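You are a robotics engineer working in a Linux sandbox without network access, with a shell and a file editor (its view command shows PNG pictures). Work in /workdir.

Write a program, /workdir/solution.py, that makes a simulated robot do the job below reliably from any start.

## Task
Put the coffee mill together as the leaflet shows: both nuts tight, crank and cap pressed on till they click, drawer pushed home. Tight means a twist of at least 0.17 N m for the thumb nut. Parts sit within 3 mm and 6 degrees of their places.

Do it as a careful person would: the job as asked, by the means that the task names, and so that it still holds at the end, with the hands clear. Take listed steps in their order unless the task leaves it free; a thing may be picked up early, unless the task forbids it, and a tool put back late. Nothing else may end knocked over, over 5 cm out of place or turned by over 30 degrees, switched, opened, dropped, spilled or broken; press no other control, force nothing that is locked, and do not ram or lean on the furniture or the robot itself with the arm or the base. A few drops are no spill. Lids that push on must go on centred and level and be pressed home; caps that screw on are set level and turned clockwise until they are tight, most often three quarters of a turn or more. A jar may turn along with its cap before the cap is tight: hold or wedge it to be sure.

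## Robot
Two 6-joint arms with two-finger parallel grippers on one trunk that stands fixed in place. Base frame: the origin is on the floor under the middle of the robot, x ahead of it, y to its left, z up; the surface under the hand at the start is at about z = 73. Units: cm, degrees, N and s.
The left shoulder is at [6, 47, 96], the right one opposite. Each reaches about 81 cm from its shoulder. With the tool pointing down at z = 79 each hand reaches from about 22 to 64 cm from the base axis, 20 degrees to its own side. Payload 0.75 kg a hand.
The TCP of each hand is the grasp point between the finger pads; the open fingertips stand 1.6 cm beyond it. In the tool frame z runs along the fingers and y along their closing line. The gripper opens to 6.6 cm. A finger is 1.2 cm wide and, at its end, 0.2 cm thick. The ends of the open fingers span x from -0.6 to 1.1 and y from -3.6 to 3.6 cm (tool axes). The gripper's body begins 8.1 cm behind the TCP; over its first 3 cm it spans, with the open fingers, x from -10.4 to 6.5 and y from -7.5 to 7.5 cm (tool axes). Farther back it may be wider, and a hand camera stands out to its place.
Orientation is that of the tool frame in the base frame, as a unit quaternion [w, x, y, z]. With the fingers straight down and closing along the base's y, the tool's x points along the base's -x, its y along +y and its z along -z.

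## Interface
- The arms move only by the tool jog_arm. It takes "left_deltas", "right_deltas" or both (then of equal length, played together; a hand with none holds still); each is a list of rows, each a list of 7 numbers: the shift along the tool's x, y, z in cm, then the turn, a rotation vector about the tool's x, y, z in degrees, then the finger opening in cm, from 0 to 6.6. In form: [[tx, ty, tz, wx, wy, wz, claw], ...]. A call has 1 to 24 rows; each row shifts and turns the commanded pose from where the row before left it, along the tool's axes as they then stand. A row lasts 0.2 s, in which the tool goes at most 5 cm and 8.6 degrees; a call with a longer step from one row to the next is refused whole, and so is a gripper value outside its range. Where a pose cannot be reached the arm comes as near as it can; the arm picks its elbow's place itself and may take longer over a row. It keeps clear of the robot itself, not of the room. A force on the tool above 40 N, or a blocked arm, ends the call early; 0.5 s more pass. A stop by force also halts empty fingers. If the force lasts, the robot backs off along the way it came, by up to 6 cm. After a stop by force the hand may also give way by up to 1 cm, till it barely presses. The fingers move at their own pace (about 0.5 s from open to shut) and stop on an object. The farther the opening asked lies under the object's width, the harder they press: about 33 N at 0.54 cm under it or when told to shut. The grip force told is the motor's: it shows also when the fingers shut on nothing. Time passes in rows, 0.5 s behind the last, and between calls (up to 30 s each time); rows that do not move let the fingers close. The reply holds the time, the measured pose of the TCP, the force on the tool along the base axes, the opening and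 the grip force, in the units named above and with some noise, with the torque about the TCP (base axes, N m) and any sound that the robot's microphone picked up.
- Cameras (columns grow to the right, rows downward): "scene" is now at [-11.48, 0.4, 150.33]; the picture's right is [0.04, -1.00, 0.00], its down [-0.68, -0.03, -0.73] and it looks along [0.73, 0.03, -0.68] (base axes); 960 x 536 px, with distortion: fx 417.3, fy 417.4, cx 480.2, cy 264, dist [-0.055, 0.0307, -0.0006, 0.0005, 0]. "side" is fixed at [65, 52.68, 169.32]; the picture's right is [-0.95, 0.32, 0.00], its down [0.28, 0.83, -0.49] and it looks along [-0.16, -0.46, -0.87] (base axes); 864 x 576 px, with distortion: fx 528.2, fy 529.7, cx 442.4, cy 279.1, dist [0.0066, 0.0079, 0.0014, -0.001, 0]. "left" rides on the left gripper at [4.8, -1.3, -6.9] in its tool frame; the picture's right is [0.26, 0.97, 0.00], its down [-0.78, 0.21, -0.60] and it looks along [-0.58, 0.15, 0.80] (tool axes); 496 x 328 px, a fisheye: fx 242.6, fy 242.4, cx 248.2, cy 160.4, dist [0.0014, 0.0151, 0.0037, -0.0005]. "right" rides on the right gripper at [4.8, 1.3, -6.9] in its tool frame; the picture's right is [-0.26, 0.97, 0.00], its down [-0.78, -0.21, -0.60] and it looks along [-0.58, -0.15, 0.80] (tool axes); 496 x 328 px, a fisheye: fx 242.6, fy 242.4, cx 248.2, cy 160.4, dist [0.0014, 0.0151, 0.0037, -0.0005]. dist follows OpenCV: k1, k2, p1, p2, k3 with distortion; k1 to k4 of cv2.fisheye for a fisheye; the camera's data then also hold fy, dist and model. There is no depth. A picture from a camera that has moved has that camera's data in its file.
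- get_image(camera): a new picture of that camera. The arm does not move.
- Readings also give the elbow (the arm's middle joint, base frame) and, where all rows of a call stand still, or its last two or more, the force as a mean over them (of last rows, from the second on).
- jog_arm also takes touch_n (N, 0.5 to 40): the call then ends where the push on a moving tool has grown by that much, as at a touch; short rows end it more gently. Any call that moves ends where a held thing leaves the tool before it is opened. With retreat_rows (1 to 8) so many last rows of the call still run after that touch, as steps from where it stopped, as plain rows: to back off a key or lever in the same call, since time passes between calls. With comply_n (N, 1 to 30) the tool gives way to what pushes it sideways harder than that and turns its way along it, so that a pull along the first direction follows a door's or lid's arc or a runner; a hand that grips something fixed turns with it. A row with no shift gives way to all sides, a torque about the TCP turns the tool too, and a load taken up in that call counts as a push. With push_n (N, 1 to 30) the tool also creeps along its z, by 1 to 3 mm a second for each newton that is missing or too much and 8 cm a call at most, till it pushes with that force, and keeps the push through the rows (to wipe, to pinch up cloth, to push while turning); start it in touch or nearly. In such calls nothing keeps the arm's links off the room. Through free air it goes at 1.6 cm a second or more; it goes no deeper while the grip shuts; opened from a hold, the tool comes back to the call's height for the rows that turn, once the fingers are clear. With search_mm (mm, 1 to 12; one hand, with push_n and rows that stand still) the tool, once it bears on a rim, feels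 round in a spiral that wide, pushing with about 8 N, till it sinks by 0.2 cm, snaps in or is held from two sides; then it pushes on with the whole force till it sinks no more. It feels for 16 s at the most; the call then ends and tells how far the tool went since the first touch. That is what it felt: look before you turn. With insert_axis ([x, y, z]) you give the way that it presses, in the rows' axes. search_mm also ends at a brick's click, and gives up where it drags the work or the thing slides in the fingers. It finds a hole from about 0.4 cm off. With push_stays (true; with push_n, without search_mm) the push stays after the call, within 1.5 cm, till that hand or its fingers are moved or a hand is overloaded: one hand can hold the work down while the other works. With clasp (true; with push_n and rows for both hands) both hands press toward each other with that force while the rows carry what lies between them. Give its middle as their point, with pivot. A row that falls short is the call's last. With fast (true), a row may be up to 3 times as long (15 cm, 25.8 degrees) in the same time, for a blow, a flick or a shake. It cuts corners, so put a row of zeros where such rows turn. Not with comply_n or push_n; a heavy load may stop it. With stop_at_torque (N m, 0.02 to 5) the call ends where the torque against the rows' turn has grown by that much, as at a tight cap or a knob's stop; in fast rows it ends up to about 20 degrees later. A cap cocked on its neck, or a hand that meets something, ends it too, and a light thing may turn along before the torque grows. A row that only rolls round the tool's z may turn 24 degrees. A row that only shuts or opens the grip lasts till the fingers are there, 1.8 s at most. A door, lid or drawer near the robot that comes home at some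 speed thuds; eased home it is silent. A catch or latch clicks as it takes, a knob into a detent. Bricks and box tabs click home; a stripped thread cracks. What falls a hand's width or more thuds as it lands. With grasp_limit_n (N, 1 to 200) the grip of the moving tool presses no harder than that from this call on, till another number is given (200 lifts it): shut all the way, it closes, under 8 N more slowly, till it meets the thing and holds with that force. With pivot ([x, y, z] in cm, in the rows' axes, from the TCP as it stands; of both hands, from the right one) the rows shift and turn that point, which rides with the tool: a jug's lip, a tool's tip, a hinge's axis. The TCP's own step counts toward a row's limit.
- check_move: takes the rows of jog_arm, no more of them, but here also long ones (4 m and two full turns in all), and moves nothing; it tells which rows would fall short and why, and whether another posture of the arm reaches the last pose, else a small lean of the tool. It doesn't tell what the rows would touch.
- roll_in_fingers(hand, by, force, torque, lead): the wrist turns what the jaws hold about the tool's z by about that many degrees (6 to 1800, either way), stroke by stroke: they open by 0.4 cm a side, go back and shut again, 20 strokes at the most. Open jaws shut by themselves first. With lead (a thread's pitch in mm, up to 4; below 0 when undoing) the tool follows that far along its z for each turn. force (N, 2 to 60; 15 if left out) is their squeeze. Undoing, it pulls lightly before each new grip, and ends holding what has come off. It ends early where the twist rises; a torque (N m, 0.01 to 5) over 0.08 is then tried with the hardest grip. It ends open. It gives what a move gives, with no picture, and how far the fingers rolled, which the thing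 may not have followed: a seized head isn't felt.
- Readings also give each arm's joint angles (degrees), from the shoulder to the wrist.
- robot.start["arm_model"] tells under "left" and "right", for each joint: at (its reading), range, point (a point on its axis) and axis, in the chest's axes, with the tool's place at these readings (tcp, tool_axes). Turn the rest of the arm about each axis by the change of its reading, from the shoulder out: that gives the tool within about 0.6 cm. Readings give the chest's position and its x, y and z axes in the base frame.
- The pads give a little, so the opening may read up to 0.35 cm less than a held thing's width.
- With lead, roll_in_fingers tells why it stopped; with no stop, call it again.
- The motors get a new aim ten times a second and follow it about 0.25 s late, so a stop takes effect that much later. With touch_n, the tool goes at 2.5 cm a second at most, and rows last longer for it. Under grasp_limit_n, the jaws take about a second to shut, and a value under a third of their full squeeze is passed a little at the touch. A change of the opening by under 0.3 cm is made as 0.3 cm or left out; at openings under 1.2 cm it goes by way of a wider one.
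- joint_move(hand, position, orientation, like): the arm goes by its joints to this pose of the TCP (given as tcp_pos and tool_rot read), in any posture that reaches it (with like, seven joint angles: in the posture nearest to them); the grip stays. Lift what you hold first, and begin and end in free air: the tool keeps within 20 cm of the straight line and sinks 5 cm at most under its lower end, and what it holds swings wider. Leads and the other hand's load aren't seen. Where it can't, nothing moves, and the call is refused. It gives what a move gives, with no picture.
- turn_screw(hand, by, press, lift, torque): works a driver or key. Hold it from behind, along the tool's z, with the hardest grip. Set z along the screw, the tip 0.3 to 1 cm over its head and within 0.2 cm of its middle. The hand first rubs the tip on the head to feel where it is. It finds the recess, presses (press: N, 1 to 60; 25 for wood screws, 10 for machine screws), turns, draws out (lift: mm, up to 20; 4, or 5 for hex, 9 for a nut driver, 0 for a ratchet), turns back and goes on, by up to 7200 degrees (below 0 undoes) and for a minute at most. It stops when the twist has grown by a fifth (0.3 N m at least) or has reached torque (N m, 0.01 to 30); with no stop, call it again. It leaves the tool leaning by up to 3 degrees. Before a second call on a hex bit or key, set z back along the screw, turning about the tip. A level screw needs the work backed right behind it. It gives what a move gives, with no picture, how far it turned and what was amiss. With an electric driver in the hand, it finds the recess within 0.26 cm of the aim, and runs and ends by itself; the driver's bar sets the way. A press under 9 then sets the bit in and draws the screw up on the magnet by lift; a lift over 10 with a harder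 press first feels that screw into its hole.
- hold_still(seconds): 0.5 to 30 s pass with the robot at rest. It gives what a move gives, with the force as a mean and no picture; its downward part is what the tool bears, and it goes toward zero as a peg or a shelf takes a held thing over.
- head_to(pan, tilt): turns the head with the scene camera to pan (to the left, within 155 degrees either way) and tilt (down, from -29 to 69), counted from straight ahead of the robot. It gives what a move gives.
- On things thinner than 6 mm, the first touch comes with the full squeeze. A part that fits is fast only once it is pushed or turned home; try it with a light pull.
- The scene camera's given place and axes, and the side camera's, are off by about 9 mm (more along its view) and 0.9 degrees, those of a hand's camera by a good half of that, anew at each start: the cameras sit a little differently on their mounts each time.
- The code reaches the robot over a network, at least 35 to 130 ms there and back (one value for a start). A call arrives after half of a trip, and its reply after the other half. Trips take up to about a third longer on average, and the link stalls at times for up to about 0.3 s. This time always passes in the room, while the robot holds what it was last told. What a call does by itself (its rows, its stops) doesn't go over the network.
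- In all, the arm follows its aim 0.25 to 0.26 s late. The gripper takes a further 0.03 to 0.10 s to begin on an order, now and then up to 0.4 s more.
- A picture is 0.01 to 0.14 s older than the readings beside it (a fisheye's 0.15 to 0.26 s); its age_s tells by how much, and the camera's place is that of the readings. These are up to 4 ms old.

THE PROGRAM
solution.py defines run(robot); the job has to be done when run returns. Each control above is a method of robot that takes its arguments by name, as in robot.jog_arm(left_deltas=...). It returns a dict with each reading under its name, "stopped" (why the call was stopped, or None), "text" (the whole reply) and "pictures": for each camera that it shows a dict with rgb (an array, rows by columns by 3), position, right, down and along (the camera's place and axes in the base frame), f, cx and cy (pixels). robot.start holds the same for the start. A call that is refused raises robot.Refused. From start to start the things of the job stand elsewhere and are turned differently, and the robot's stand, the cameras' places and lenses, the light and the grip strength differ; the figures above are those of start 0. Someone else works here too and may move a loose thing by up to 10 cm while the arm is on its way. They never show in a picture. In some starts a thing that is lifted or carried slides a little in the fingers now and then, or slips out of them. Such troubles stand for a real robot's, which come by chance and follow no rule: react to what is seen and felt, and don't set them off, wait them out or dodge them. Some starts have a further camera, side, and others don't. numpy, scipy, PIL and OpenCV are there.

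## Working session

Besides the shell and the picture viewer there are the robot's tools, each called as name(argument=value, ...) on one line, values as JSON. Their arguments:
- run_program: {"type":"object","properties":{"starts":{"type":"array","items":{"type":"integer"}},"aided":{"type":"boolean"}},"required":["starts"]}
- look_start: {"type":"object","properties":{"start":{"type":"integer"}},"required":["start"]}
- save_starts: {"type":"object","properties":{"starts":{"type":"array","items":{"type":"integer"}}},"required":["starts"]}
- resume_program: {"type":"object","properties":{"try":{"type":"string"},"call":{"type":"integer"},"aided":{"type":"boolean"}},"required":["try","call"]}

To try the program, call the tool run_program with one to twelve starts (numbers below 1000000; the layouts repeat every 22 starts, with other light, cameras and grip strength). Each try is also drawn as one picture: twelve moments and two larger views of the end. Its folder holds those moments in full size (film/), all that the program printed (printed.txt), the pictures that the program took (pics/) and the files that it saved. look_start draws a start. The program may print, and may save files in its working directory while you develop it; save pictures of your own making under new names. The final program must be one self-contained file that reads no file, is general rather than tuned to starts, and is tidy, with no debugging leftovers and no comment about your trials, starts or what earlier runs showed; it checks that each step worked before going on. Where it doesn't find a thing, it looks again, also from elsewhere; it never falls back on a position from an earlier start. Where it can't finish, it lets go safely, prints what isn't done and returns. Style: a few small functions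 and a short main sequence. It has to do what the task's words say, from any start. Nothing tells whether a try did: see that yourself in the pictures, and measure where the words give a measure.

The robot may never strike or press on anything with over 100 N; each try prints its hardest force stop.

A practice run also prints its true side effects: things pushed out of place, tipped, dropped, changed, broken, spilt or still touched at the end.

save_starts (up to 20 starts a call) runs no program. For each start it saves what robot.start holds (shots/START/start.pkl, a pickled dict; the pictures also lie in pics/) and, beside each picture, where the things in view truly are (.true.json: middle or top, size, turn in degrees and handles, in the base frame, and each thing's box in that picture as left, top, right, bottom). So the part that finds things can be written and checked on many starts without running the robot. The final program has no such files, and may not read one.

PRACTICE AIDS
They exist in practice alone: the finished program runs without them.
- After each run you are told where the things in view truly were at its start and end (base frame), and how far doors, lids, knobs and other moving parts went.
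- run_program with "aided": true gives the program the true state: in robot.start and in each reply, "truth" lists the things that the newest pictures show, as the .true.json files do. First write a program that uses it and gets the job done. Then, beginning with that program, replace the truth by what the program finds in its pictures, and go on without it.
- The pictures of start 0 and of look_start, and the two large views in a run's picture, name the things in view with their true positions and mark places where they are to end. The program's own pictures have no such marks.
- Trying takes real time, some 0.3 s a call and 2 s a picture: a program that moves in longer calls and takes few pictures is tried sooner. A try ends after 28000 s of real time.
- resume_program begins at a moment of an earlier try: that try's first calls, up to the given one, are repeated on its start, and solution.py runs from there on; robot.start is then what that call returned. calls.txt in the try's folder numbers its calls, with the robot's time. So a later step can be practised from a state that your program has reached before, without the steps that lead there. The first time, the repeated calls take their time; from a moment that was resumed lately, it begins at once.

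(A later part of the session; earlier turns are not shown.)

```bash
cd /workdir; cat src/a_geom.py src/b_parts.py
```

```text
import itertools

import cv2
import numpy as np
from scipy.optimize import least_squares
from scipy.sparse.csgraph import shortest_path
from scipy.spatial import ConvexHull
from scipy.spatial.distance import cdist
from scipy.spatial.transform import Rotation

# ---------------------------------------------------------------- poses (4 x 4 matrices; cm and degrees)

X, Y, Z = np.eye(3)
inv, norm = np.linalg.inv, np.linalg.norm


def unit(v):
    return v / (norm(v, axis=-1, keepdims=True) + 1e-12)


def wrap(angle):
    return (angle + 180) % 360 - 180


def bearing(v):
    return np.degrees(np.arctan2(v[..., 1], v[..., 0]))


def angle_between(a, b):
    return np.degrees(np.arccos(np.clip((unit(a) * unit(b)).sum(-1), -1, 1)))


def shift(v):
    v = np.asarray(v, float)
    T = np.tile(np.eye(4), v.shape[:-1] + (1, 1))
    T[..., :3, 3] = v
    return T


def turn(vector):
    """The pose that turns by this rotation vector."""
    vector = np.asarray(vector, float)
    T = shift(np.zeros_like(vector))
    T[..., :3, :3] = Rotation.from_rotvec(vector.reshape(-1, 3), degrees=True).as_matrix().reshape(T.shape[:-2] + (3, 3))
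    return T


def spin(axis, angle):
    return turn(np.multiply.outer(angle, axis))


def turn_of(T):
    vector = Rotation.from_matrix(T[..., :3, :3].reshape(-1, 3, 3)).as_rotvec(degrees=True)
    return vector.reshape(T.shape[:-2] + (3,))


def place(T):
    return T[..., :3, 3]


def axis_z(T):
    return T[..., :3, 2]


def carry(T, points):
    return points @ np.swapaxes(T[..., :3, :3], -1, -2) + (T[:3, 3] if T.ndim == 2 else T[..., None, :3, 3])


def nudge(T, step):
    """T shifted by step[:3] and turned about its own origin by step[3:], both along the outer axes."""
    return shift(place(T) + step[..., :3]) @ turn(step[..., 3:]) @ shift(-place(T)) @ T


def difference(goal, T):
    """The step by which nudge takes T to goal."""
    return np.concatenate([place(goal) - place(T), turn_of(goal @ inv(T))], -1)


def aim(azimuth, tilt, roll=0.0):
    """The turn of a tool that points down, leans by tilt toward azimuth and is rolled about itself."""
    return spin(Z, azimuth) @ spin(Y, 180 - np.asarray(tilt, float)) @ spin(Z, roll)


# ---------------------------------------------------------------- solids


class Lathe:
    """A solid of revolution about its z; the (r, z) outline runs counter-clockwise."""

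    def __init__(self, paint, outline, at=np.eye(4)):
        self.paint, self.at, self.back = paint, at, inv(at)
        self.a = np.array(outline, float)
        self.d = np.roll(self.a, -1, 0) - self.a
        self.d[self.d[:, 1] == 0, 1] = 2e-3
        self.n = unit(self.d[:, ::-1] * [1, -1])
        self.wall = self.a[:, 0] + self.d[:, 0] / 2 > 0
        around = spin(Z, np.arange(0, 360, 15.0))[:, :3, 0]
        self.corners = np.concatenate([r * around + z * Z for r, z in self.a])

    def edges(self, eye, step):
        """Points, tangents and validity of the creases and contours that face the eye."""
        parts = []
        for i, (r, z) in enumerate(self.a):
            if r > 0:
                phi = np.linspace(0, 2 * np.pi, max(8, int(2 * np.pi * r / step)), endpoint=False)
                out = np.stack([np.cos(phi), np.sin(phi), 0 * phi], 1)
                p = r * out + z * Z
                front = [((n[0] * out + n[1] * Z) * (eye - p)).sum(1) > 0 for n in self.n[[i - 1, i]]]
                sharp = self.n[i - 1] @ self.n[i] < 0.75
                parts.append((p, np.cross(Z, out), (front[0] ^ front[1]) | (front[0] & sharp)))
            if self.wall[i] and self.n[i, 0] > 0.2:
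                cosine = (self.n[i] @ (r, z - eye[2])) / (self.n[i, 0] * np.hypot(*eye[:2]) + 1e-9)
                count = max(1, int(norm(self.d[i]) / step + 0.5))
                rz = self.a[i] + self.d[i] * ((np.arange(count) + 0.5) / count)[:, None]
                for sign in (-1, 1):
                    phi = np.arctan2(eye[1], eye[0]) + sign * np.arccos(np.clip(cosine, -1, 1))
                    plane = np.array([[np.cos(phi), np.sin(phi), 0], Z])
                    parts.append((rz @ plane, np.tile(unit(self.d[i]) @ plane, (count, 1)), np.full(count, abs(cosine) < 1)))
        return [np.concatenate(column) for column in zip(*parts)]

    def hit(self, eye, rays):
        """The multiple of each ray at which it first meets the solid."""
        (r, z), (dr, dz) = self.a[self.wall].T, self.d[self.wall].T
        u, v = r * dz + dr * (eye[2] - z), dr * rays[:, 2:]
        a = dz ** 2 * (rays[:, :2] ** 2).sum(1, keepdims=True) - v * v
        b = dz ** 2 * (rays[:, :2] @ eye[:2])[:, None] - u * v
        with np.errstate(invalid="ignore", divide="ignore"):
            root = np.sqrt(b * b - a * (dz ** 2 * (eye[:2] @ eye[:2]) - u * u))
            t = np.stack([(root - b) / a, (-root - b) / a])
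            along = (eye[2] + t * rays[:, 2:] - z) / dz
            return np.where((t > 0) & (along >= 0) & (along <= 1), t, np.inf).min((0, 2))

    def distance(self, points):
        """Signed distance from the solid."""
        r = np.hypot(points[:, 0], points[:, 1])[:, None] - self.a[self.wall, 0]
        z = points[:, 2:] - self.a[self.wall, 1]
        dr, dz = self.d[self.wall].T
        along = np.clip((r * dr + z * dz) / (dr * dr + dz * dz), 0, 1)
        inside = (((z < 0) != (z < dz)) & (r < dr * z / dz)).sum(1) % 2
        return np.sqrt(((r - along * dr) ** 2 + (z - along * dz) ** 2).min(1)) * (1 - 2 * inside)


class Hull:
    """The convex solid round some corners."""

    def __init__(self, paint, corners, at=np.eye(4)):
        self.paint, self.at, self.back, self.corners = paint, at, inv(at), np.array(corners, float)
        hull = ConvexHull(self.corners)
        self.planes = np.unique(hull.equations.round(6), axis=0)
        self.lines = []
        for i, (face, others) in enumerate(zip(hull.simplices, hull.neighbors)):
            for k, j in enumerate(others):
                normals = hull.equations[[i, j], :3]
                if i < j and normals[0] @ normals[1] < 0.9999:
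                    self.lines.append((*self.corners[np.delete(face, k)], normals))

    def edges(self, eye, step):
        parts = []
        for a, b, normals in self.lines:
            count = max(1, int(norm(b - a) / step))
            front = normals @ (eye - a) > 0
            shown = front[0] != front[1] or (front[0] and normals[0] @ normals[1] < 0.75)
            parts.append((a + np.outer((np.arange(count) + 0.5) / count, b - a), np.tile(unit(b - a), (count, 1)), np.full(count, shown)))
        return [np.concatenate(column) for column in zip(*parts)]

    def hit(self, eye, rays):
        slope = rays @ self.planes[:, :3].T + 1e-12
        t = -(self.planes[:, :3] @ eye + self.planes[:, 3]) / slope
        enter, leave = np.where(slope < 0, t, -np.inf).max(1), np.where(slope > 0, t, np.inf).min(1)
        return np.where((enter < leave) & (enter > 0), enter, np.inf)

    def distance(self, points):
        return (points @ self.planes[:, :3].T + self.planes[:, 3]).max(1)


def block(paint, xs, ys, zs, at=np.eye(4)):
    return Hull(paint, list(itertools.product(xs, ys, zs)), at)


class Shape:
    """Solids that move as one; all arguments and results are in the shape's own frame."""

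    def __init__(self, *solids):
        self.solids = solids
        self.corners = np.concatenate([carry(s.at, s.corners) for s in solids])
        self.middle = (self.corners.min(0) + self.corners.max(0)) / 2
        self.radius = norm(self.corners - self.middle, axis=1).max()

    def edges(self, eye, step):
        parts = [(s, *s.edges(carry(s.back, eye), step)) for s in self.solids]
        return [np.concatenate(column) for column in zip(*[(carry(s.at, p), t @ s.at[:3, :3].T, ok) for s, p, t, ok in parts])]

    def hits(self, eye, rays):
        """For each solid, the multiple of each ray at which it is met."""
        found = np.full((len(self.solids), len(rays)), np.inf)
        near = norm(np.cross(unit(rays), self.middle - eye), axis=1) < self.radius
        if near.any():
            found[:, near] = [s.hit(carry(s.back, eye), rays[near] @ s.at[:3, :3]) for s in self.solids]
        return found

    def distance(self, points):
        return np.min([s.distance(carry(s.back, points)) for s in self.solids], 0)


# ---------------------------------------------------------------- the mill and its parts

TABLE, BOARD_TOP, BOX_TOP, STUD_TOP, SPINDLE_TOP = -1.5, 0.0, 7.6, 9.33, 17.6   # heights in the mill's frame
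BOARD_X, BOARD_Y = (-14, 12), (-35, 35)
STUDS = [(-4.44, 4.44), (4.44, -4.44)]
THREAD = 0.6                                                                    # how far a nut screws down
FINGERTIP = 1.6

BOARD = Shape(block("wood", BOARD_X, BOARD_Y, (TABLE, BOARD_TOP)))
BOX = Shape(block("walnut", (-6.4, 6.4), (-6.4, 6.4), (0, 0.95)),
            *[block("walnut", (-5.6, 5.6), (2.92 * side, 5.6 * side), (0.95, 4.6)) for side in (1, -1)],
            block("walnut", (-5.6, 5.6), (-5.6, 5.6), (4.6, 6.88)),
            block("brass", (-5.62, -5.1), (-3.05, 3.05), (5.14, 6.51)),
            block("walnut", (-5.98, 5.98), (-5.98, 5.98), (6.88, BOX_TOP)),
            Lathe("iron", [(1.35, 0), (2.09, 0), (2.09, 0.72), (1.5, 0.72), (1.35, 0.57)], shift(BOX_TOP * Z)),
            *[Lathe("steel", [(0, 0), (0.29, 0), (0.29, 1.65), (0.21, 1.73), (0, 1.73)], shift([*at, BOX_TOP])) for at in STUDS])


class Kind:
    """A sort of part; its frame has the origin under the middle of the end that goes in first.

    seats: where it goes, in the mill's frame. gates: distances from there, along `way`, at which it must be lined up.
    turns: turns that leave it as it was. rests: turns in which it lies on a flat top.
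    pinches: (point, bearing of the closing line, width, fit for seating) of the ways to hold it.
    """

    def __init__(self, name, shape, seats, gates, turns, rests, pinches, depths=(0.45, 0.9), way=Z):
        self.name, self.shape, self.seats, self.gates, self.way = name, shape, seats, gates, way
        self.turns, self.rests = turns, rests
        grasps = [(shift(point) @ spin(Z, line - 90) @ spin(Y, lean) @ shift(Z * (depth - FINGERTIP)), width, seating, depth)
                  for point, line, width, seating in pinches for lean in np.arange(0, 360, 6) for depth in depths]
        self.grasps, self.widths, self.seating, self.depths = map(np.array, zip(*grasps))


ROUND, HALF, NONE = spin(Z, np.arange(0, 360, 12)), spin(Z, np.array([0, 180])), spin(Z, np.array([0]))
UP, SIDE, DOWN = spin(X, np.array([0, 90, 180]))

SPINDLE = Kind("burr spindle", Shape(
    Lathe("iron", [(0, 0), (1.3, 0), (1.3, 0.78), (0.7, 2.54), (0, 2.54)]),
    Lathe("steel", [(0, 2.54), (0.5, 2.54), (0.5, 7.8), (0.35, 7.8), (0.35, 9.96), (0.31, 10), (0, 10)])),
    [shift(BOX_TOP * Z)], [0.72], ROUND, [UP, spin(X, 95.9)], [(5.2 * Z, 90, 1.0, True)], (1.2,))
RING = Kind("burr ring", Shape(
    Lathe("iron", [(1.37, 0), (2.05, 0), (2.05, 1.55), (1.65, 1.55), (1.37, 1.27)])),
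    [shift(8.32 * Z)], [9.28, 1.8], ROUND, [UP, SIDE, DOWN], [(z * Z, 90, 4.1, True) for z in (0.8, 1.1)])
HOPPER = Kind("bean hopper", Shape(
    Lathe("red", [(2.2, 0), (2.54, 0), (2.54, 2), (2.8, 3.2), (2.87, 5.4), (2.6, 5.4), (2.5, 3.2), (2.2, 2)]),
    *[block("red", (2.45 * side, 7.3 * side), (-0.97, 0.97), (0, 0.31)) for side in (1, -1)],
    *[Lathe("red", [(0.33, 0), (0.35, 0), (0.35, 0.315), (0.33, 0.315)], shift(6.28 * side * X)) for side in (1, -1)]),
    [shift(BOX_TOP * Z) @ spin(Z, -45)], [10, 2.27], HALF, [UP, spin(X, 86.5), spin(X, -86.5), DOWN],
    [(4.3 * Z, line, 5.68, True) for line in range(0, 180, 15)], (0.9,))
NUT = Kind("thumb nut", Shape(
    Lathe("brass", [(0.29, 0), (0.59, 0), (0.59, 0.42), (1.2, 0.42), (1.2, 1.55), (0.29, 1.55)])),
    [shift([*at, 8.62]) for at in STUDS], [0.71], ROUND, [UP, SIDE, DOWN], [(z * Z, 90, 2.4, True) for z in (0.7, 1.0, 1.2)])
LID = Kind("hopper lid", Shape(
    Lathe("brass", [(0.51, 0), (2.4, 0), (2.4, 0.61), (2.8, 0.61), (2.8, 1.49), (1.0, 1.72), (0.51, 1.72)])),
    [shift(12.4 * Z)], [5.2, 3.0], ROUND, [UP, SIDE, DOWN], [(z * Z, 90, 5.6, True) for z in (0.95, 1.2)])
COLLAR = Kind("setting collar", Shape(
    Lathe("iron", [(0.67, 0), (1.55, 0), (1.55, 1.15), (0.67, 1.15), (0.52, 1.0), (0.52, 0.15)])),
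    [shift(14.12 * Z)], [3.48, 1.28], np.concatenate([ROUND, ROUND @ shift(1.15 * Z) @ DOWN]), [UP, SIDE],
    [(z * Z, 90, 3.1, True) for z in (0.6, 0.85)])
CRANK = Kind("mill crank", Shape(
    Lathe("steel", [(0.4, 0), (1.02, 0), (1.02, 1.27), (0.4, 1.27)]),
    block("steel", (0.75, 8.1), (-0.59, 0.59), (0.01, 0.4)),
    Lathe("wood", [(0, 0.4), (0.7, 0.4), (1.21, 1.4), (1.21, 2.44), (1.0, 3.3), (0, 3.3)], shift(7.35 * X))),
    [shift(15.27 * Z) @ spin(Z, -90)], [2.33], NONE, [UP, spin(X, 85), spin(X, -85), DOWN @ spin(Y, 14)],
    [(0.95 * Z, line, 2.04, True) for line in range(60, 121, 15)] + [((7.35, 0, 1.95), line, 2.42, False) for line in range(0, 180, 30)])
CAP = Kind("spindle cap", Shape(
    Lathe("brass", [(0.36, 0), (0.9, 0), (0.9, 1.05), (0.85, 1.45), (0.42, 1.8), (0, 1.8), (0, 1), (0.36, 1)])),
    [shift(16.54 * Z)], [1.06], ROUND, [UP, SIDE, DOWN], [(z * Z, 90, 1.8, True) for z in (0.7, 0.95)])
DRAWER = Kind("grounds drawer", Shape(
    block("walnut", (-3.3, 3.3), (-9.09, -8.57), (0, 3.9)),
    *[block("wood", (2.46 * side, 2.8 * side), (-8.57, 0), (0, 3.41)) for side in (1, -1)],
    *[block("wood", (-2.8, 2.8), ys, (0, 3.41)) for ys in ((-8.57, -8.23), (-0.34, 0))],
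    block("wood", (-2.8, 2.8), (-8.57, 0), (0, 0.34)),
    Lathe("brass", [(0, 0), (0.36, 0), (0.36, 0.98), (0.77, 0.98), (0.77, 2.06), (0.62, 2.21), (0, 2.21)], shift([0, -9.09, 2.06]) @ spin(X, 90))),
    [shift([2.97, 0, 0.95]) @ spin(Z, -90)], [8.57], NONE, [UP],
    [((0, -10.67, 2.06), 0, 1.54, True), ((0, -4.57, 2.6), 0, 5.6, False)], (0.9,), -X)

STEPS = [(SPINDLE, 0), (RING, 0), (HOPPER, 0), (NUT, 0), (NUT, 1), (LID, 0), (COLLAR, 0), (CRANK, 0), (CAP, 0), (DRAWER, 0)]
```

```bash
cd /workdir; cat src/c_vision.py src/d_arm.py
```

```text
# ---------------------------------------------------------------- fitting shapes to pictures


class Body:
    """A pose, perhaps with a shape and riding on a parent. fit may move it by about `slack` (6 spreads)."""

    def __init__(self, shape, pose, slack=None, parent=None):
        self.shape, self.pose, self.parent = shape, pose, parent
        self.loosen(slack)

    def loosen(self, slack):
        self.anchor, self.slack = self.pose, None if slack is None else np.repeat(np.array(slack, float), 6 // len(slack))
        return self

    def chain(self):
        return [self] + (self.parent.chain() if self.parent else [])

    def world(self):
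        return self.parent.world() @ self.pose if self.parent else self.pose


def tones(rgb):
    """Brightness, redness and yellowness, on a scale on which light and shade shift only the first."""
    return np.log(rgb + 25) @ np.float32([[0.35, 1.0, 0.5], [0.45, -1.0, 0.5], [0.2, 0, -1.0]])


def camera_pose(picture):
    T = shift(picture["position"])
    T[:3, :3] = Rotation.from_matrix(np.stack([picture[k] for k in ("right", "down", "along")], 1)).as_matrix()
    return T


class View:
    """A picture, the body of the camera that took it and the bodies that may hide others in it."""

    def __init__(self, picture, camera, screens=()):
        self.picture, self.camera, self.screens = picture, camera, list(screens)
        self.f, self.fisheye = picture["f"], picture["model"] == "fisheye"
        self.rgb = cv2.GaussianBlur(picture["rgb"].astype(np.float32), (0, 0), 0.7)
        self.size = np.array(self.rgb.shape[1::-1])

    def eye(self):
        return place(self.camera.world())

    def project(self, points):
        x, y, z = np.moveaxis(carry(inv(self.camera.world()), points), -1, 0)
        k, p = self.picture["dist"], self.picture
        if self.fisheye:
            r = np.hypot(x, y) + 1e-9
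            theta = np.arctan2(r, z)
            scale = theta * np.polyval([*k[3::-1], 1], np.minimum(theta, 1.5) ** 2) / r
            u, v = x * scale, y * scale
        else:
            x, y = x / np.maximum(z, 1), y / np.maximum(z, 1)
            r2 = x * x + y * y
            scale = np.polyval([k[4], k[1], k[0], 1], r2)
            u = x * scale + 2 * k[2] * x * y + k[3] * (r2 + 2 * x * x)
            v = y * scale + 2 * k[3] * x * y + k[2] * (r2 + 2 * y * y)
        return np.stack([p["f"] * u + p["cx"], p["fy"] * v + p["cy"]], -1)

    def point_at(self, pixels, height):
        """The points at this height that show at these pixels."""
        p = self.picture
        matrix = np.array([[p["f"], 0, p["cx"]], [0, p["fy"], p["cy"]], [0, 0, 1]])
        undistort = cv2.fisheye.undistortPoints if self.fisheye else cv2.undistortPoints
        flat = undistort(np.reshape(pixels, (-1, 1, 2)).astype(float), matrix, np.array(p["dist"], float))[:, 0]
        rays = np.c_[flat, np.ones(len(flat))] @ self.camera.world()[:3, :3].T
        points = self.eye() + rays * (height - self.eye()[2]) / np.minimum(rays[:, 2:], -0.05)
        return points.reshape(np.shape(pixels)[:-1] + (3,))

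    def covers(self, pixels, margin=4):
        inside = ((pixels > margin) & (pixels < self.size - 1 - margin)).all(-1)
        return inside & (norm(pixels - self.size / 2, axis=-1) < 258 - margin) if self.fisheye else inside

    def sample(self, image, pixels):
        rows = pixels.reshape(len(pixels), -1, 2).astype(np.float32)
        found = cv2.remap(image, rows, None, cv2.INTER_LINEAR, borderMode=cv2.BORDER_REPLICATE)
        return found.reshape(pixels.shape[:-1] + image.shape[2:])

    def unhidden(self, points, bodies):
        rays, clear = points - self.eye(), np.ones(len(points), bool)
        limit = 1 - 0.12 / norm(rays, axis=1)
        for body in bodies:
            T = body.world()
            clear &= body.shape.hits(carry(inv(T), self.eye()), rays @ T[:3, :3]).min(0) > limit
        return clear

    def outline(self, body, spacing=4):
        """The body's edge points that this view should show, with their tangents, in the body's frame."""
        T = body.world()
        eye = carry(inv(T), self.eye())
        points, tangents, ok = body.shape.edges(eye, spacing * max(8, norm(eye - body.shape.middle)) / self.f)
        ok &= self.covers(self.project(carry(T, points)))
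        points, tangents = points[ok], tangents[ok]
        ok = self.unhidden(carry(T, points), {body, *self.screens})
        return points[ok], tangents[ok]

    def trace(self, body, points, tangents):
        """Pixels and unit normals of edge points."""
        pixels = self.project(carry(body.world(), points))
        along = unit(self.project(carry(body.world(), points + 0.01 * tangents)) - pixels)
        return pixels, along[:, ::-1] * [1, -1]

    def contrast(self, pixels, normals, reach):
        """Offsets along the normals in half pixels, and how sharply the tones and the plain values change there."""
        offsets = np.arange(-2 * reach - 2, 2 * reach + 3) / 2
        line = pixels[:, None] + offsets[:, None] * normals[:, None]
        rgb = sum(self.sample(self.rgb, line + s * normals[:, None, ::-1] * [1, -1]) for s in (-1.3, 0, 1.3)) / 3
        return offsets[2:-2], *[norm(c[:, 3:-1] - c[:, 1:-3], axis=2) * self.covers(line[:, 2:-2], 2) for c in (tones(rgb), rgb)]

    def nearest_edges(self, pixels, normals, reach):
        """How far along its normal each pixel's best edge lies, and how clear that edge is (0 to 1)."""
        offsets, change, plain = self.contrast(pixels, normals, reach)
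        left, mid, right, change = plain[:, :-2], plain[:, 1:-1], plain[:, 2:], change[:, 1:-1]
        clarity = np.where((mid > left) & (mid >= right), change ** 2 / (change ** 2 + 0.04 ** 2), 0)
        best = (clarity * change ** 0.25 * np.exp(-(offsets[1:-1] / reach) ** 2)).argmax(1)[:, None]
        left, mid, right, clarity = [np.take_along_axis(a, best, 1)[:, 0] for a in (left, mid, right, clarity)]
        return offsets[1 + best[:, 0]] + 0.25 * np.clip((right - left) / (2 * mid - left - right + 1e-6), -1, 1), clarity


def edge_rows(view, body, points, tangents, free, reach):
    """Derivatives, offsets and clarity of one body's edge points in one view."""
    pixels, normals = view.trace(body, points, tangents)
    offsets, clarity = view.nearest_edges(pixels, normals, reach)
    points = carry(body.world(), points)
    slope = ((view.project(points + 0.01 * np.eye(3)[:, None]) - pixels) * normals).sum(-1).T / 0.01
    rows = np.zeros((len(points), len(free), 6))
    for i, node in enumerate(free):
        sign = (node in body.chain()) - (node in view.camera.chain())
        if sign:
            axes = node.parent.world()[:3, :3] if node.parent else np.eye(3)
            rows[:, i] = sign * np.hstack([slope @ axes, np.radians(np.cross(points - place(node.world()), slope)) @ axes])
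    return rows.reshape(len(points), -1), offsets, clarity


def fit(sightings, reaches=(8, 6, 4, 3, 2, 2)):
    """Moves all loose bodies and cameras of the (view, body) pairs until the bodies' edges lie on the pictures' edges.

    Each body gets `support`, the share of its edge `points` that were found; each loose one `spread`, its covariance.
    """
    sightings = list(sightings)
    free = list(dict.fromkeys(n for v, b in sightings for n in b.chain() + v.camera.chain() if n.slack is not None))
    prior = np.concatenate([n.slack for n in free]) ** -2.0
    marks = {body: [] for _, body in sightings}
    for turn_no, reach in enumerate(reaches):
        if turn_no % 2 == 0:
            outlines = [o for o in [(v, b, *v.outline(b)) for v, b in sightings] if len(o[2])]
        if not outlines:
            break
        found = [edge_rows(*o, free, reach) for o in outlines]
        rows, offsets, clarity = [np.concatenate(column) for column in zip(*found)]
        clarity = clarity * np.concatenate([np.full(len(o[2]), min(1, 120 / len(o[2]))) for o in outlines])
        pull = prior * np.concatenate([difference(n.anchor, n.pose) for n in free])
        step = np.zeros(len(prior))
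        for scale in (reach, reach / 2, reach / 4, reach / 4):
            weighted = rows.T * (clarity / (1 + ((offsets - rows @ step) / scale) ** 2) / (0.5 * reach) ** 2)
            information = weighted @ rows + np.diag(prior)
            step = np.linalg.solve(information, weighted @ offsets + pull)
        for i, node in enumerate(free):
            node.pose = nudge(node.pose, step[6 * i:6 * i + 6])
            node.spread = inv(information)[6 * i:6 * i + 6, 6 * i:6 * i + 6]
    for k, outline in enumerate(outlines):
        rows, offsets, clarity = found[k]
        marks[outline[1]].extend(clarity * np.exp(-(offsets - rows @ step) ** 2))
    for body, mark in marks.items():
        body.points, body.support = len(mark), sum(mark) / max(len(mark), 1)
    return sum(map(sum, marks.values())) / max(sum(map(len, marks.values())), 1)


def slide(view, bodies, reach):
    """The shift in pixels that lays the bodies' outline best on the picture's edges, and the mean clarity there."""
    traces = [view.trace(b, *view.outline(b, 6)) for b in bodies]
    pixels, normals = [np.concatenate(column) for column in zip(*traces)]
    if not len(pixels):
        return np.zeros(2), 0.0
    offsets, change, _ = view.contrast(pixels, normals, int(1.5 * reach) + 1)
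    clarity = cv2.GaussianBlur(change ** 2 / (change ** 2 + 0.06 ** 2), (9, 1), 0)
    grid = np.mgrid[-reach:reach + 1, -reach:reach + 1].reshape(2, -1).T
    score = np.take_along_axis(clarity, np.rint(2 * (normals @ grid.T - offsets[0])).astype(int), 1).mean(0)
    best = (score * (1 - 0.1 * (grid ** 2).sum(1) / reach ** 2)).argmax()
    return grid[best], score[best]


# ---------------------------------------------------------------- the arms

UPPER_ARM, FOREARM, WRIST_TO_TOOL, ELBOW_OFFSET = 30.58, 30.0, 19.98, 11.25
JOINT_RANGE = np.array([[-120, -80, 30, -165, 12, -168], [120, 68.5, 160, 165, 120, 168]])
WIDE_OPEN = 6.6
TOOL = shift([0.41, 0, -0.12])                    # the fingers' own frame in that of the readings


class Trouble(Exception):
    """Something that stops the present step."""


def forward(shoulder, q):
    waist, lift, elbow, twist, pitch, roll = np.moveaxis(q, -1, 0)
    return (shift(shoulder) @ spin(Z, waist) @ spin(Y, lift + ELBOW_OFFSET) @ shift(UPPER_ARM * Z) @ spin(Y, elbow - ELBOW_OFFSET)
            @ shift(FOREARM * Z) @ spin(Z, twist) @ spin(Y, pitch) @ spin(Z, roll) @ shift(WRIST_TO_TOOL * Z))


def inverse(shoulder, T):
    """The joints for a tool pose; out of reach, the elbow comes out straight."""
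    wrist = place(T) - WRIST_TO_TOOL * axis_z(T) - shoulder
    span = np.minimum(norm(wrist, axis=-1), UPPER_ARM + FOREARM - 1e-6)
    elbow = np.degrees(np.arccos(np.clip((span ** 2 - UPPER_ARM ** 2 - FOREARM ** 2) / (2 * UPPER_ARM * FOREARM), -1, 1)))
    lift = angle_between(wrist, Z) - np.degrees(np.arcsin(FOREARM * np.sin(np.radians(elbow)) / span))
    M = spin(Y, -lift - elbow) @ spin(Z, -bearing(wrist)) @ T
    return np.stack([bearing(wrist), lift - ELBOW_OFFSET, elbow + ELBOW_OFFSET, bearing(axis_z(M)),
                     angle_between(axis_z(M), Z), bearing(M[..., 2, :2] * [-1, 1])], -1)


def lag(q):
    """How far the joints' aims must lead them: the mean, and what friction adds in the way that they move."""
    reach = norm(place(forward(np.zeros(3), q))[:2]) / 60
    return np.array([0, 0.41 - 1.56 * reach, -0.5, 0, -0.1, 0]), np.array([0.11, 0.13 + 0.75 * reach, 0.4, 0.17, 0.14, 0.13])


def strain(q):
    """A cost that grows toward the ends of the joints' useful range and is infinite beyond them."""
    margin = np.minimum(q - JOINT_RANGE[0], JOINT_RANGE[1] - q)
    return np.where(margin.min(-1) > 0, np.exp(-np.abs(margin) / [5, 5, 9, 10, 8, 10]).sum(-1), np.inf)


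def finger_section(z):
    """The ends in x and in y of a finger's cross-section."""
    back = (FINGERTIP - z) / 5.3
    return (-0.5 - 1.89 * back, 0.48 + 1.05 * back), (0.52 * back, 0.16 + 2.35 * back)


def finger_shape(side, ends):
    return Shape(Hull("black", [(x, side * y, z) for z in ends for x, y in itertools.product(*finger_section(z))]))


def hand_balls():
    """Balls that fill the hand: x, y, z, radius, and the share of the finger opening that adds to y."""
    balls = [(x, 1.6, z, 1.15) for x in (-1.9, -0.3, 1.3) for z in (-5.2, -7)]
    for z in (1.5, 1.15, 0.7, 0.1, -0.7, -1.6, -2.6, -3.7):
        (left, right), (inner, outer) = finger_section(z)
        r = (outer - inner) / 2
        balls += [(x, inner + r, z, r) for x in np.linspace(left + r, right - r, 3)]
    balls = [(x, side * y, z, r, side / 2) for x, y, z, r in balls for side in (1, -1)]
    balls += [(x, y, -9.7, 1.9, 0) for x in (-1.9, 1.1) for y in (-6, -3, 0, 3, 6)]
    balls += [(x, y, z, 1.9, 0) for x in (-6.3, -9.2) for y in (-1.1, 1.1) for z in (-10.1, -12.7)]
    balls += [(x, y, z, r, 0) for x, z, r in ((4.9, -7.5, 1.3), (3.8, -10, 1.7)) for y in (-1.5, 1.5)]
    return np.array(balls + [(-0.4, 0, z, 3.7, 0) for z in (-13, -17, -21)])


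BALLS = hand_balls()
FINGERS = {side: (finger_shape(side, (FINGERTIP, -3.7)), Shape(block("black", (-2.7, 2.1), (0.55 * side, 2.65 * side), (-8.1, -3.7))))
           for side in (1, -1)}
PALM = Shape(block("black", (-3.4, 2.6), (-7.5, 7.5), (-11, -8)), block("black", (-10.8, 2.6), (-2.8, 2.8), (-24, -8.5)))


class Arm:
    """One arm. `hand` is where its fingers truly are: the readings, corrected by `bias` and `tool`."""

    def __init__(self, robot, side):
        self.robot, self.side = robot, side
        self.shoulder = np.array([6.0, 47 if side == "left" else -47, 96])
        self.bias, self.tool, self.doubt = np.zeros(6), TOOL, (1.2, 3)
        self.claw, self.load = WIDE_OPEN, None
        self.read(robot.start)
        self.sent = forward(self.shoulder, self.q + lag(self.q)[0])
        self.given_mount = inv(self.told) @ camera_pose(robot.start["pictures"][side])
        self.mount = inv(self.tool) @ self.given_mount

    def pose_at(self, q):
        return forward(self.shoulder, q + self.bias) @ self.tool

    def joints_for(self, hand):
        return inverse(self.shoulder, hand @ inv(self.tool)) - self.bias

    def read(self, reply):
        told = shift(reply[self.side + "_tcp_pos"])
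        told[:3, :3] = Rotation.from_quat(np.roll(reply[self.side + "_tool_rot"], -1)).as_matrix()
        self.reply, self.gap, self.force = reply, reply[self.side + "_finger_gap"], np.array(reply[self.side + "_ft_force"])
        self.note(told)

    def note(self, told):
        self.told, self.q = told, inverse(self.shoulder, told)
        self.hand = Body(None, self.pose_at(self.q), self.doubt)
        self.fingers = [Body(FINGERS[side][k], shift(side * self.gap / 2 * Y), parent=self.hand) for k in (0, 1) for side in (1, -1)]
        if self.load:
            self.load.parent = self.hand

    def position(self):
        return place(self.hand.anchor)

    def corrected(self, pose):
        """A pose from the last fit, as the arm's readings will show it."""
        return self.hand.anchor @ inv(self.hand.pose) @ pose

    def balls(self, q, gap):
        """Centres of the balls that fill hand and forearm at these joints, and their radii."""
        hand = self.pose_at(q)
        centres = carry(hand, BALLS[:, :3] + np.multiply.outer(np.multiply.outer(gap, BALLS[:, 4]), Y))
        elbow = self.shoulder + UPPER_ARM * axis_z(spin(Z, q[..., 0]) @ spin(Y, q[..., 1] + ELBOW_OFFSET))
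        forearm = np.linspace(elbow, centres[..., -1, :], 5, endpoint=False, axis=-2)
        return np.concatenate([centres, forearm], -2), np.r_[BALLS[:, 3], [3.7] * 5]

    def play(self, poses, **options):
        """Sends the tool's aim through these poses. Returns why it was stopped, if it was."""
        rows = []
        for goal in poses:
            start, whole = self.sent, difference(goal, self.sent)
            count = int(max(norm(whole[:3]) / 4.8, norm(whole[3:]) / 8.3)) + 1
            for k in range(1, count + 1):
                step = inv(self.sent) @ nudge(start, whole * k / count)
                row = np.r_[place(step), turn_of(step)].round(2)
                self.sent = self.sent @ shift(row[:3]) @ turn(row[3:])
                rows.append([*row.tolist(), float(self.claw)])
        for first in range(0, len(rows), 24):
            self.read(self.robot.jog_arm(**{self.side + "_deltas": rows[first:first + 24]}, **options))
            if self.reply["stopped"] or "push_n" in options:
                self.sent = self.told
            if self.reply["stopped"]:
                break
        return self.reply["stopped"]

    def lead(self):
        return inverse(self.shoulder, self.sent) - self.q

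    def grip(self, claw, **options):
        self.claw = min(claw, WIDE_OPEN)
        return self.play([self.sent] * 2, **options)

    def relax(self):
        """Takes back any push, so that the arm just bears itself where it is."""
        self.play([forward(self.shoulder, self.q + lag(self.q)[0])] * 2)

    def push(self, direction, force, rows=5, **options):
        """Presses along direction, from where the hand is."""
        return self.play([self.sent] * rows, push_n=force, insert_axis=(direction @ self.sent[:3, :3]).tolist(), **options)

    def follow(self, path, pace=3.5, claw=None, **options):
        """Sets the claw, then moves by these joints at `pace` cm a row, leading each by its sag and play.

        Only options may stop it.
        """
        poses, q, lead = [], self.q, self.lead()
        if claw is not None:
            self.claw, poses = claw, [self.sent]
        for goal in path:
            moves, (sag, play) = np.tanh((goal - q) / 0.3), lag(goal)
            before, lead = lead, sag + play * moves + np.clip(lead - sag, -play, play) * (1 - np.abs(moves))
            count = int(norm((goal - q) * [1.1, 1.1, 0.8, 0.45, 0.45, 0.45]) / pace) + 1
            steps = np.linspace(q, goal, count + 1)[int(np.abs(lead - before).max() < 0.2):]
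            poses += list(forward(self.shoulder, steps + lead))
            q = goal
        stopped = self.play(poses + poses[-1:], **options)
        if stopped and not options:
            raise Trouble(f"the {self.side} arm was stopped: {stopped}")
        if not options:
            self.sent = forward(self.shoulder, self.q + 0.8 * self.lead() + 0.2 * lead)
        return stopped

    def move_straight(self, goal, pace=1.5):
        whole = difference(goal, self.hand.anchor)
        count = int(max(norm(whole[:3]) / 2.5, norm(whole[3:]) / 8)) + 1
        self.follow(self.joints_for(nudge(self.hand.anchor, np.outer(np.arange(1, count + 1) / count, whole))), pace)

    def withdraw(self, step):
        self.move_straight(shift(step) @ self.hand.anchor)

    def twitch(self, step, tip, way):
        """Makes a small step of the tip, as far as it can with joints that need not first cross their play."""
        weight = np.diag([1, 1, 1, 0.1, 0.1, 0.1])
        weight[:3, :3] -= 0.5 * np.outer(way, way)
        slope = weight @ difference(self.pose_at(self.q + np.eye(6)) @ tip, self.hand.anchor @ tip).T
        lead, moves, (sag, play) = self.lead(), np.linalg.solve(slope, weight @ step), lag(self.q)
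        ahead = np.clip(play - np.sign(moves) * (lead - sag), 0, 2 * play)
        free = np.abs(moves) > [0, 0.2 * ahead[1] * (moves[1] < 0), 0.15 + 0.2 * ahead[2], 0, 0, 0]
        moves[~free], moves[free] = 0, np.linalg.lstsq(slope[:, free], weight @ step, rcond=0.01)[0]
        lead += moves + 0.7 * np.tanh(moves / 0.1) * np.clip(play - np.sign(moves) * (lead - sag), 0, 2 * play)
        return self.play([forward(self.shoulder, self.q + lead)])

    def ease(self, goal, tip=np.eye(4), way=Z, tolerance=0.1, pace=0.3, give=0.7):
        """Brings the tip, a frame on the hand, to goal against `way`, steering by the readings in short steps.

        Returns False where it is held up so that its aim gets `give` cm ahead of it.
        """
        ahead, error = 0.0, difference(goal, self.hand.anchor @ tip)
        for _ in range(12 + int(2 * norm(error[:3]) / pace)):
            left = -error[:3] @ way
            aside = error[:3] + left * way
            if left < 0.08 and (norm(aside) < tolerance or left < -0.12):
                break
            advance = np.clip(0.6 * left, 0.08, pace) if left > 0.08 + 1.5 * max(0, norm(aside) - tolerance) else 0
            stopped = self.twitch(np.r_[0.7 * aside - advance * way, 0.5 * error[3:]], tip, way)
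            error = difference(goal, self.hand.anchor @ tip)
            ahead = max(0.0, ahead + advance - max(0.0, left + error[:3] @ way))
            if stopped or ahead > give:
                return False
        return True

    def press(self, tip, way, limit, steps=24):
        """Presses the tip against `way`, harder step by step, and keeps it from straying. Returns whether it clicked."""
        goal = self.hand.anchor @ tip
        for _ in range(steps):
            error = difference(goal, self.hand.anchor @ tip)
            stopped = self.twitch(np.r_[error[:3] - (error[:3] @ way + 0.3) * way, error[3:]], tip, way)
            clicked = "snap" in self.reply["text"] or "click" in self.reply["text"]
            if clicked or stopped or self.force @ way > limit:
                break
        self.relax()
        return clicked
```

```bash
cd /workdir; cat src/e_plan.py src/f_calib.py
```

```text
# ---------------------------------------------------------------- the bench: what stands where, and how to get round it

ROOM = Shape(block("", (-30, 19.5), (-62, 62), (0, 84)),          # the robot's own stand
             block("", (0, 120), (-90, -60), (0, 200)),           # the wall on the right
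             block("", (56, 120), (-90, 90), (124, 200)))         # the cupboard overhead
SURROUNDS = Shape(block("", (-60, 60), (-90, 90), (-20, TABLE)),  # in the board's frame: the table and the leaflet
                  Hull("", [(x, y, z) for y in (-8, 52) for x, z in ((14, TABLE), (24, 26), (40, 26), (40, TABLE))]))
GRADE = np.r_[np.clip(0.15 + 0.1 * (FINGERTIP - BALLS[:, 2]), 0, 1.3), [1.5] * 5]    # room wanted round each ball


class Part(Body):
    """A part of the mill; once it is built in, it has a `seat` and rides on the box."""

    def __init__(self, kind, pose):
        super().__init__(kind.shape, pose)
        self.kind, self.seat, self.views = kind, None, []

    def centre(self):
        return carry(self.world(), self.shape.middle)


def distances(points, bodies, limit=7.0):
    """How far each point is from the nearest body, up to limit."""
    flat = points.reshape(-1, 3)
    found = np.full(len(flat), limit)
    for body in bodies:
        for solid in body.shape.solids:
            T = body.world() @ solid.at
            corners = carry(T, solid.corners)
            low, high = corners.min(0) - limit, corners.max(0) + limit
            near = np.flatnonzero((flat[:, 1] > low[1]) & (flat[:, 1] < high[1]) & (flat[:, 2] < high[2]))
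            near = near[(flat[near, 0] > low[0]) & (flat[near, 0] < high[0])]
            if len(near):
                found[near] = np.minimum(found[near], solid.distance(carry(inv(T), flat[near])))
    return found.reshape(points.shape[:-1])


class Bench:
    def __init__(self, robot):
        self.robot, self.parts, self.random = robot, [], np.random.default_rng(0)
        self.arms = [Arm(robot, side) for side in ("left", "right")]
        self.board = Body(BOARD, shift([55, 0, 74.5]))
        self.mill = Body(BOX, np.eye(4), parent=self.board)
        self.furniture = [Body(ROOM, np.eye(4)), Body(SURROUNDS, np.eye(4), parent=self.board)]

    def other(self, arm):
        return self.arms[1 - self.arms.index(arm)]

    def things(self, but=None):
        return [self.mill, self.board] + [part for part in self.parts if part is not but]

    def seated(self):
        return [part for part in self.parts if part.seat is not None]

    def snap(self, arm):
        """A view from the arm's camera."""
        picture = self.robot.get_image(camera=arm.side)["pictures"][arm.side]
        arm.note(camera_pose(picture) @ inv(arm.given_mount))
        other = self.other(arm)
        screens = self.things() + arm.fingers + other.fingers + [Body(PALM, other.hand.pose)]
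        return View(picture, Body(None, arm.mount, parent=arm.hand), screens)

    def room(self, arm, q):
        """The least free room round the arm and its load at each of these joints."""
        centres, radii = arm.balls(q, arm.gap)
        if arm.load:
            skin = carry(arm.load.pose, arm.load.shape.edges(99 * Z + X, 2.0)[0])
            centres, radii = np.concatenate([centres, carry(arm.pose_at(q), skin)], -2), np.r_[radii, np.zeros(len(skin))]
        other = self.other(arm)
        others, sizes = other.balls(other.q, other.gap)
        apart = (cdist(centres.reshape(-1, 3), others) - sizes).min(1).reshape(centres.shape[:-1]) - 1.5
        return (np.minimum(distances(centres, self.things(but=arm.load) + self.furniture), apart) - radii).min(-1)

    def travel(self, arm, goal):
        """Takes the arm to these joints by the safest of several ways: straight, or over the top at some height."""
        def raised(q, height):
            lifts = q + np.outer(np.arange(40), [0, -1.5, 0.6, 0, 0, 0])
            return lifts[np.argmax(place(arm.pose_at(lifts))[:, 2] > height)]

        def risk(path):
            legs = [(a, b, np.abs(b - a) @ [1, 1, 1, 0.3, 0.3, 0.2]) for a, b in zip([arm.q] + path, path)]
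            q = np.concatenate([np.linspace(a, b, int(length / 2.5) + 2)[1:] for a, b, length in legs])
            room = self.room(arm, q)
            return np.exp(-room / 0.6).sum() + 0.003 * len(q), room.min()

        paths = [[goal]] + [[raised(arm.q, height), raised(goal, height), goal] for height in range(84, 113, 7)]
        (_, room), path = min(((risk(path), path) for path in paths), key=lambda option: option[0])
        if room < min(0, self.room(arm, arm.q[None])[0] - 0.1):
            raise Trouble(f"no free way for the {arm.side} arm")
        for q in path:
            if np.abs(q - arm.q).max() > 0.5 and not (q is not goal and np.array_equal(q, goal)):
                arm.follow([q], 3.0 if arm.load else 4.0)

    def park(self, arm):
        self.travel(arm, arm.joints_for(shift([33, 0.85 * arm.shoulder[1], 104]) @ aim(0, 0)))

    def viewpoint(self, arm, target, azimuth, elevation, distance):
        """Joints from which the arm's camera sees target from about that direction and distance, or None."""
        count, draw = 5000, self.random.uniform
        turns = aim(bearing(target - arm.shoulder) + draw(-90, 90, count), draw(0, 65, count), draw(-170, 170, count))
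        rays = turns[:, :3, :3] @ arm.mount[:3, :3] @ unit(np.array([0, -0.17, 1]))
        spans = distance + self.random.exponential(3, count)
        eyes = target - spans[:, None] * rays
        q = arm.joints_for(shift(eyes) @ turns @ shift(-place(arm.mount)))
        cost = angle_between(rays, axis_z(aim(azimuth, 90 - elevation))) + 2.5 * spans + 10 * strain(q) + 0.02 * np.abs(q - arm.q).sum(1)
        best = [i for i in np.argsort(cost)[:400] if cost[i] < np.inf]
        screens = [b for b in self.things() if b.shape.distance(carry(inv(b.world()), target[None]))[0] > 0.6]
        for first in range(0, len(best), 25):
            some = best[first:first + 25]
            sight = distances(np.linspace(eyes[some], target, 24)[:-2], screens).min(0)
            free = np.flatnonzero((self.room(arm, q[some]) > 1.8) & (sight > 0.2))
            if len(free):
                return q[some[free[0]]]
        return None

    def look(self, arm, target, azimuth, elevation, distance):
        q = self.viewpoint(arm, target, azimuth, elevation, distance)
        if q is None:
            return None
        self.travel(arm, q)
        return self.snap(arm)

    def hand_costs(self, arm, hands, gaps, shifts, bodies, least=0.0):
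        """What it costs to bring the hand, open by gaps, to each of these poses from each of the shifts away."""
        cost = np.where(axis_z(hands)[:, 2] < -0.3, 0.0, np.inf)
        gaps, tight = np.broadcast_to(gaps, cost.shape), np.full(len(cost), np.inf)
        for away in shifts:
            live = np.flatnonzero(cost < np.inf)
            q = arm.joints_for(shift(away) @ hands[live]) if len(live) else np.zeros((0, 6))
            cost[live] += strain(q) / len(shifts)
            live, q = live[cost[live] < np.inf], q[cost[live] < np.inf]
            if not len(live):
                break
            centres, radii = arm.balls(q, gaps[live])
            tight[live] = np.minimum(tight[live], ((distances(centres, bodies, 5.5) - radii) / GRADE).min(1))
            cost[tight < least] = np.inf
        return cost + 3 * np.exp(-1.5 * np.maximum(tight, -1)) + 15 * np.maximum(0.3 - tight, 0)

    def grasp_costs(self, arm, part, pose, shifts, allowed):
        """For each allowed grasp of the part at pose: its lowest cost over the part's turns, and that hand pose."""
        kind = part.kind
        hands = pose @ kind.turns[:, None] @ kind.grasps
        cost = np.full(hands.shape[:2], np.inf)
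        cost[:, allowed] = self.hand_costs(
            arm, hands[:, allowed].reshape(-1, 4, 4), np.tile(opening(kind.widths[allowed]), len(hands)), shifts,
            self.things(but=part) + self.furniture + [Body(kind.shape, pose)]).reshape(len(hands), -1)
        return cost.min(0) + 0.15 / kind.depths, hands[cost.argmin(0), np.arange(len(kind.grasps))]

    def free_spot(self, part):
        """The roomiest place on the table that both hands reach."""
        spots = np.array([(x, y, place(self.board.pose)[2] + TABLE) for x in (30, 31.5, 33) for y in np.arange(-14, 15, 2)])
        room = distances(spots + 2 * Z, [p for p in self.parts if p is not part], 13.0)
        return spots[np.argmax(room - 0.12 * np.abs(spots[:, 1]) - 0.2 * np.abs(spots[:, 0] - 31))]

    def stopovers(self, part):
        """Poses in which the part may be set down to be taken anew."""
        kind, spot, yaws = part.kind, self.free_spot(part), np.arange(0, 360, 30)
        turns = list(spin(Z, yaws[:1] if len(kind.turns) > 2 else yaws))
        if axis_z(part.world())[2] < 0.5:
            turns += [spin(Z, yaw) @ rest for rest in kind.rests if abs(rest[2, 2]) < 0.5 for yaw in yaws]
        return [resting(kind, turned, spot) for turned in turns]

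    def plan(self, part, seat):
        """The first move of the cheapest chain that takes the part to its seat: arm, grasp, hand pose, next pose."""
        kind, every = part.kind, np.ones(len(part.kind.grasps), bool)
        lifts = np.outer([0, 1.2, 3.5], Z)
        taken = [self.grasp_costs(arm, part, part.world(), lifts, every) for arm in self.arms]
        nodes = [np.array([cost for cost, _ in taken]),
                 np.array([self.grasp_costs(arm, part, seat, seating_shifts(kind), kind.seating)[0] for arm in self.arms])]
        poses = [part.world(), seat]
        if (nodes[0] + nodes[1]).min() > STOPOVER_COST + 1.5:
            poses += self.stopovers(part)
            nodes += [np.array([self.grasp_costs(arm, part, pose, lifts[::2], every)[0] for arm in self.arms]) for pose in poses[2:]]
        moves = np.array([[(a + b).min() + STOPOVER_COST for b in nodes] for a in nodes])
        total = moves[0] + shortest_path(moves, directed=False, indices=1)
        step = 1 + np.argmin(total[1:])
        if total[step] == np.inf:
            raise Trouble(f"no way to take the {kind.name}")
        side, grasp = np.unravel_index(np.argmin(nodes[0] + nodes[step]), nodes[0].shape)
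        return self.arms[side], grasp, taken[side][1][grasp], poses[step]


STOPOVER_COST = 1.5


def opening(width):
    return np.minimum(width + 1.4, WIDE_OPEN)


def seating_shifts(kind):
    top = kind.gates[0] + 2
    return np.outer(np.linspace(0, top, int(top / 2.5) + 2), kind.way)


def resting(kind, turned, spot):
    """The pose of a part that is turned so and lies with its middle over spot."""
    corners = carry(turned, kind.shape.corners)
    return shift(spot - np.r_[carry(turned, kind.shape.middle)[:2], corners[:, 2].min()]) @ turned


# ---------------------------------------------------------------- finding the mill and calibrating against it


def best_fit(sightings, body, poses, reaches):
    """Fits from each of these poses of body and keeps the best; returns its support."""
    results = []
    for body.pose in poses:
        results.append((fit(sightings, reaches), body.pose))
    body.pose = max(results, key=lambda result: result[0])[1]
    return fit(sightings, (3, 2, 2))


def register(view, mover, bodies, reach):
    """Corrects mover, which is or carries the view's camera, so that the bodies fit the picture."""
    start, eye, guesses = mover.pose, inv(mover.world()) @ view.camera.world(), []
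    for roll in np.linspace(-1, 1, 5) * reach / 7:
        mover.pose = start @ eye @ spin(Z, roll) @ inv(eye)
        (right, down), score = slide(view, bodies, reach)
        guesses.append((score, mover.pose @ eye @ turn(np.degrees([down, -right, 0]) / view.f) @ inv(eye)))
    guesses.sort(key=lambda guess: -guess[0])
    return best_fit([(view, body) for body in bodies], mover, [pose for _, pose in guesses[:3]], (10, 8, 6, 6, 4, 4))


def recentre(view, body, reach):
    """Shifts a body across the line of sight to where the picture shows it, at most `reach` pixels away."""
    pixels, _ = slide(view, [body], reach)
    middle = carry(body.world(), body.shape.middle)
    slope = (view.project(middle + 0.1 * np.eye(3)) - view.project(middle)).T / 0.1
    return shift(np.linalg.pinv(slope) @ pixels) @ body.pose


def scene_view(bench, pan=0, tilt=48):
    bench.robot.head_to(pan=pan, tilt=tilt)
    picture = bench.robot.get_image(camera="scene")["pictures"]["scene"]
    return View(picture, Body(None, camera_pose(picture), (0.9, 0.9)), [bench.mill, bench.board])


def find_board(bench):
    """Finds the board, with the box on it, in the head camera's picture."""
    for pan, tilt in ((0, 48), (12, 40), (-12, 55)):
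        view, board, guesses = scene_view(bench, pan, tilt), bench.board, []
        height = place(board.pose)[2]
        for x, y in itertools.product((48, 56, 64), range(-24, 25, 8)):
            board.pose = shift([x, y, height])
            pixels, score = slide(view, [bench.mill, board], 22)
            guesses.append((score, shift(view.point_at(view.project(place(board.pose)) + pixels, height))))
        guesses.sort(key=lambda guess: -guess[0])
        view.camera.loosen(None)
        board.loosen((30, 30, 1, 0.5, 0.5, 4))
        support = best_fit([(view, bench.mill), (view, board)], board, [pose for _, pose in guesses[:4]], (8, 6, 4, 3))
        board.pose = shift([*view.point_at(view.project(place(board.pose)), height)]) @ spin(Z, bearing(board.pose[:, 0]))
        board.loosen(None)
        if support > 0.35:
            return
    raise Trouble("the mill's box was not found")


def calibrate_camera(bench, arm):
    """Finds where the hand's camera sits from how it sees the fingers."""
    camera, sightings = Body(None, arm.mount, (0.7, 0.4)), []
    for claw in (2.0, 5.5):
        arm.grip(claw)
        picture = bench.snap(arm).picture
        fingers = [Body(finger.shape, finger.pose) for finger in arm.fingers]
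        view = View(picture, camera, fingers)
        sightings += [(view, finger) for finger in fingers[:2]]
    starts = shift(list(itertools.product((-0.7, 0, 0.7), repeat=3))) @ arm.mount
    best_fit(sightings, camera, starts, (18, 14, 10, 6, 4, 3))
    arm.mount = camera.pose


def adjust_arms(bench, sights, board):
    """Finds the joint offsets, tool offsets and place of the board that explain the sights best."""
    spreads = np.r_[([1.5] * 6 + [0.3] * 3 + [1.2] * 3) * 2, 2, 2, 0.4, 0.05, 0.05, 1.5]

    def residuals(x):
        step = x * spreads
        for arm, own in zip(bench.arms, step[:24].reshape(2, 12)):
            arm.bias, arm.tool = own[:6], nudge(TOOL, own[6:])
        bench.board.pose = nudge(board, step[24:])
        misses = [weight @ difference(bench.board.pose @ seen, arm.pose_at(q)) for arm, q, seen, weight in sights]
        return np.concatenate([x] + [miss / (1 + miss @ miss / 12) ** 0.25 for miss in misses])

    residuals(least_squares(residuals, np.zeros(len(spreads)), ftol=1e-3).x)
    for arm in bench.arms:
        arm.note(arm.told)


def calibrate_arms(bench):
    """Each hand looks at the mill from several sides; the joints' readings are then corrected to agree with that."""
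    board, sights = bench.board.pose, []
    bench.furniture.append(Body(Shape(block("", (-24, 18), (-48, 48), (TABLE, 11))), np.eye(4), parent=bench.board))
    for arm in bench.arms:
        side = np.sign(arm.shoulder[1])
        for point, azimuth, elevation, distance in CALIBRATION_VIEWS:
            view = bench.look(arm, carry(bench.board.pose, np.multiply(point, [1, side, 1])), -side * azimuth, elevation, distance)
            known = sum(sight[0] is arm for sight in sights)
            if view and register(view, arm.hand, bench.things(), 45 if known < 2 else 20) > 0.4:
                weight = np.linalg.cholesky(inv(arm.hand.spread + np.diag(np.repeat([0.05, 0.15], 3) ** 2))).T
                sights.append((arm, arm.q, inv(bench.board.pose) @ arm.hand.pose, weight))
                adjust_arms(bench, sights, board)
        if sum(sight[0] is arm for sight in sights) < 4:
            raise Trouble(f"the {arm.side} camera did not make out the mill")
        arm.doubt = (0.12, 0.3)
        bench.park(arm)
    bench.furniture.pop()


CALIBRATION_VIEWS = [((-2, 0, 5), 30, 45, 28), ((-3, 0, 7), 45, 65, 18), ((-3, 0, 7), 10, 35, 20), ((0, 0, 7), 75, 40, 18),
                     ((-3, 0, 7), 45, 25, 18), ((-6, 0, 3), 0, 55, 26), ((0, 14, 2), 60, 55, 30), ((-3, 22, 0), 20, 60, 32)]
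```

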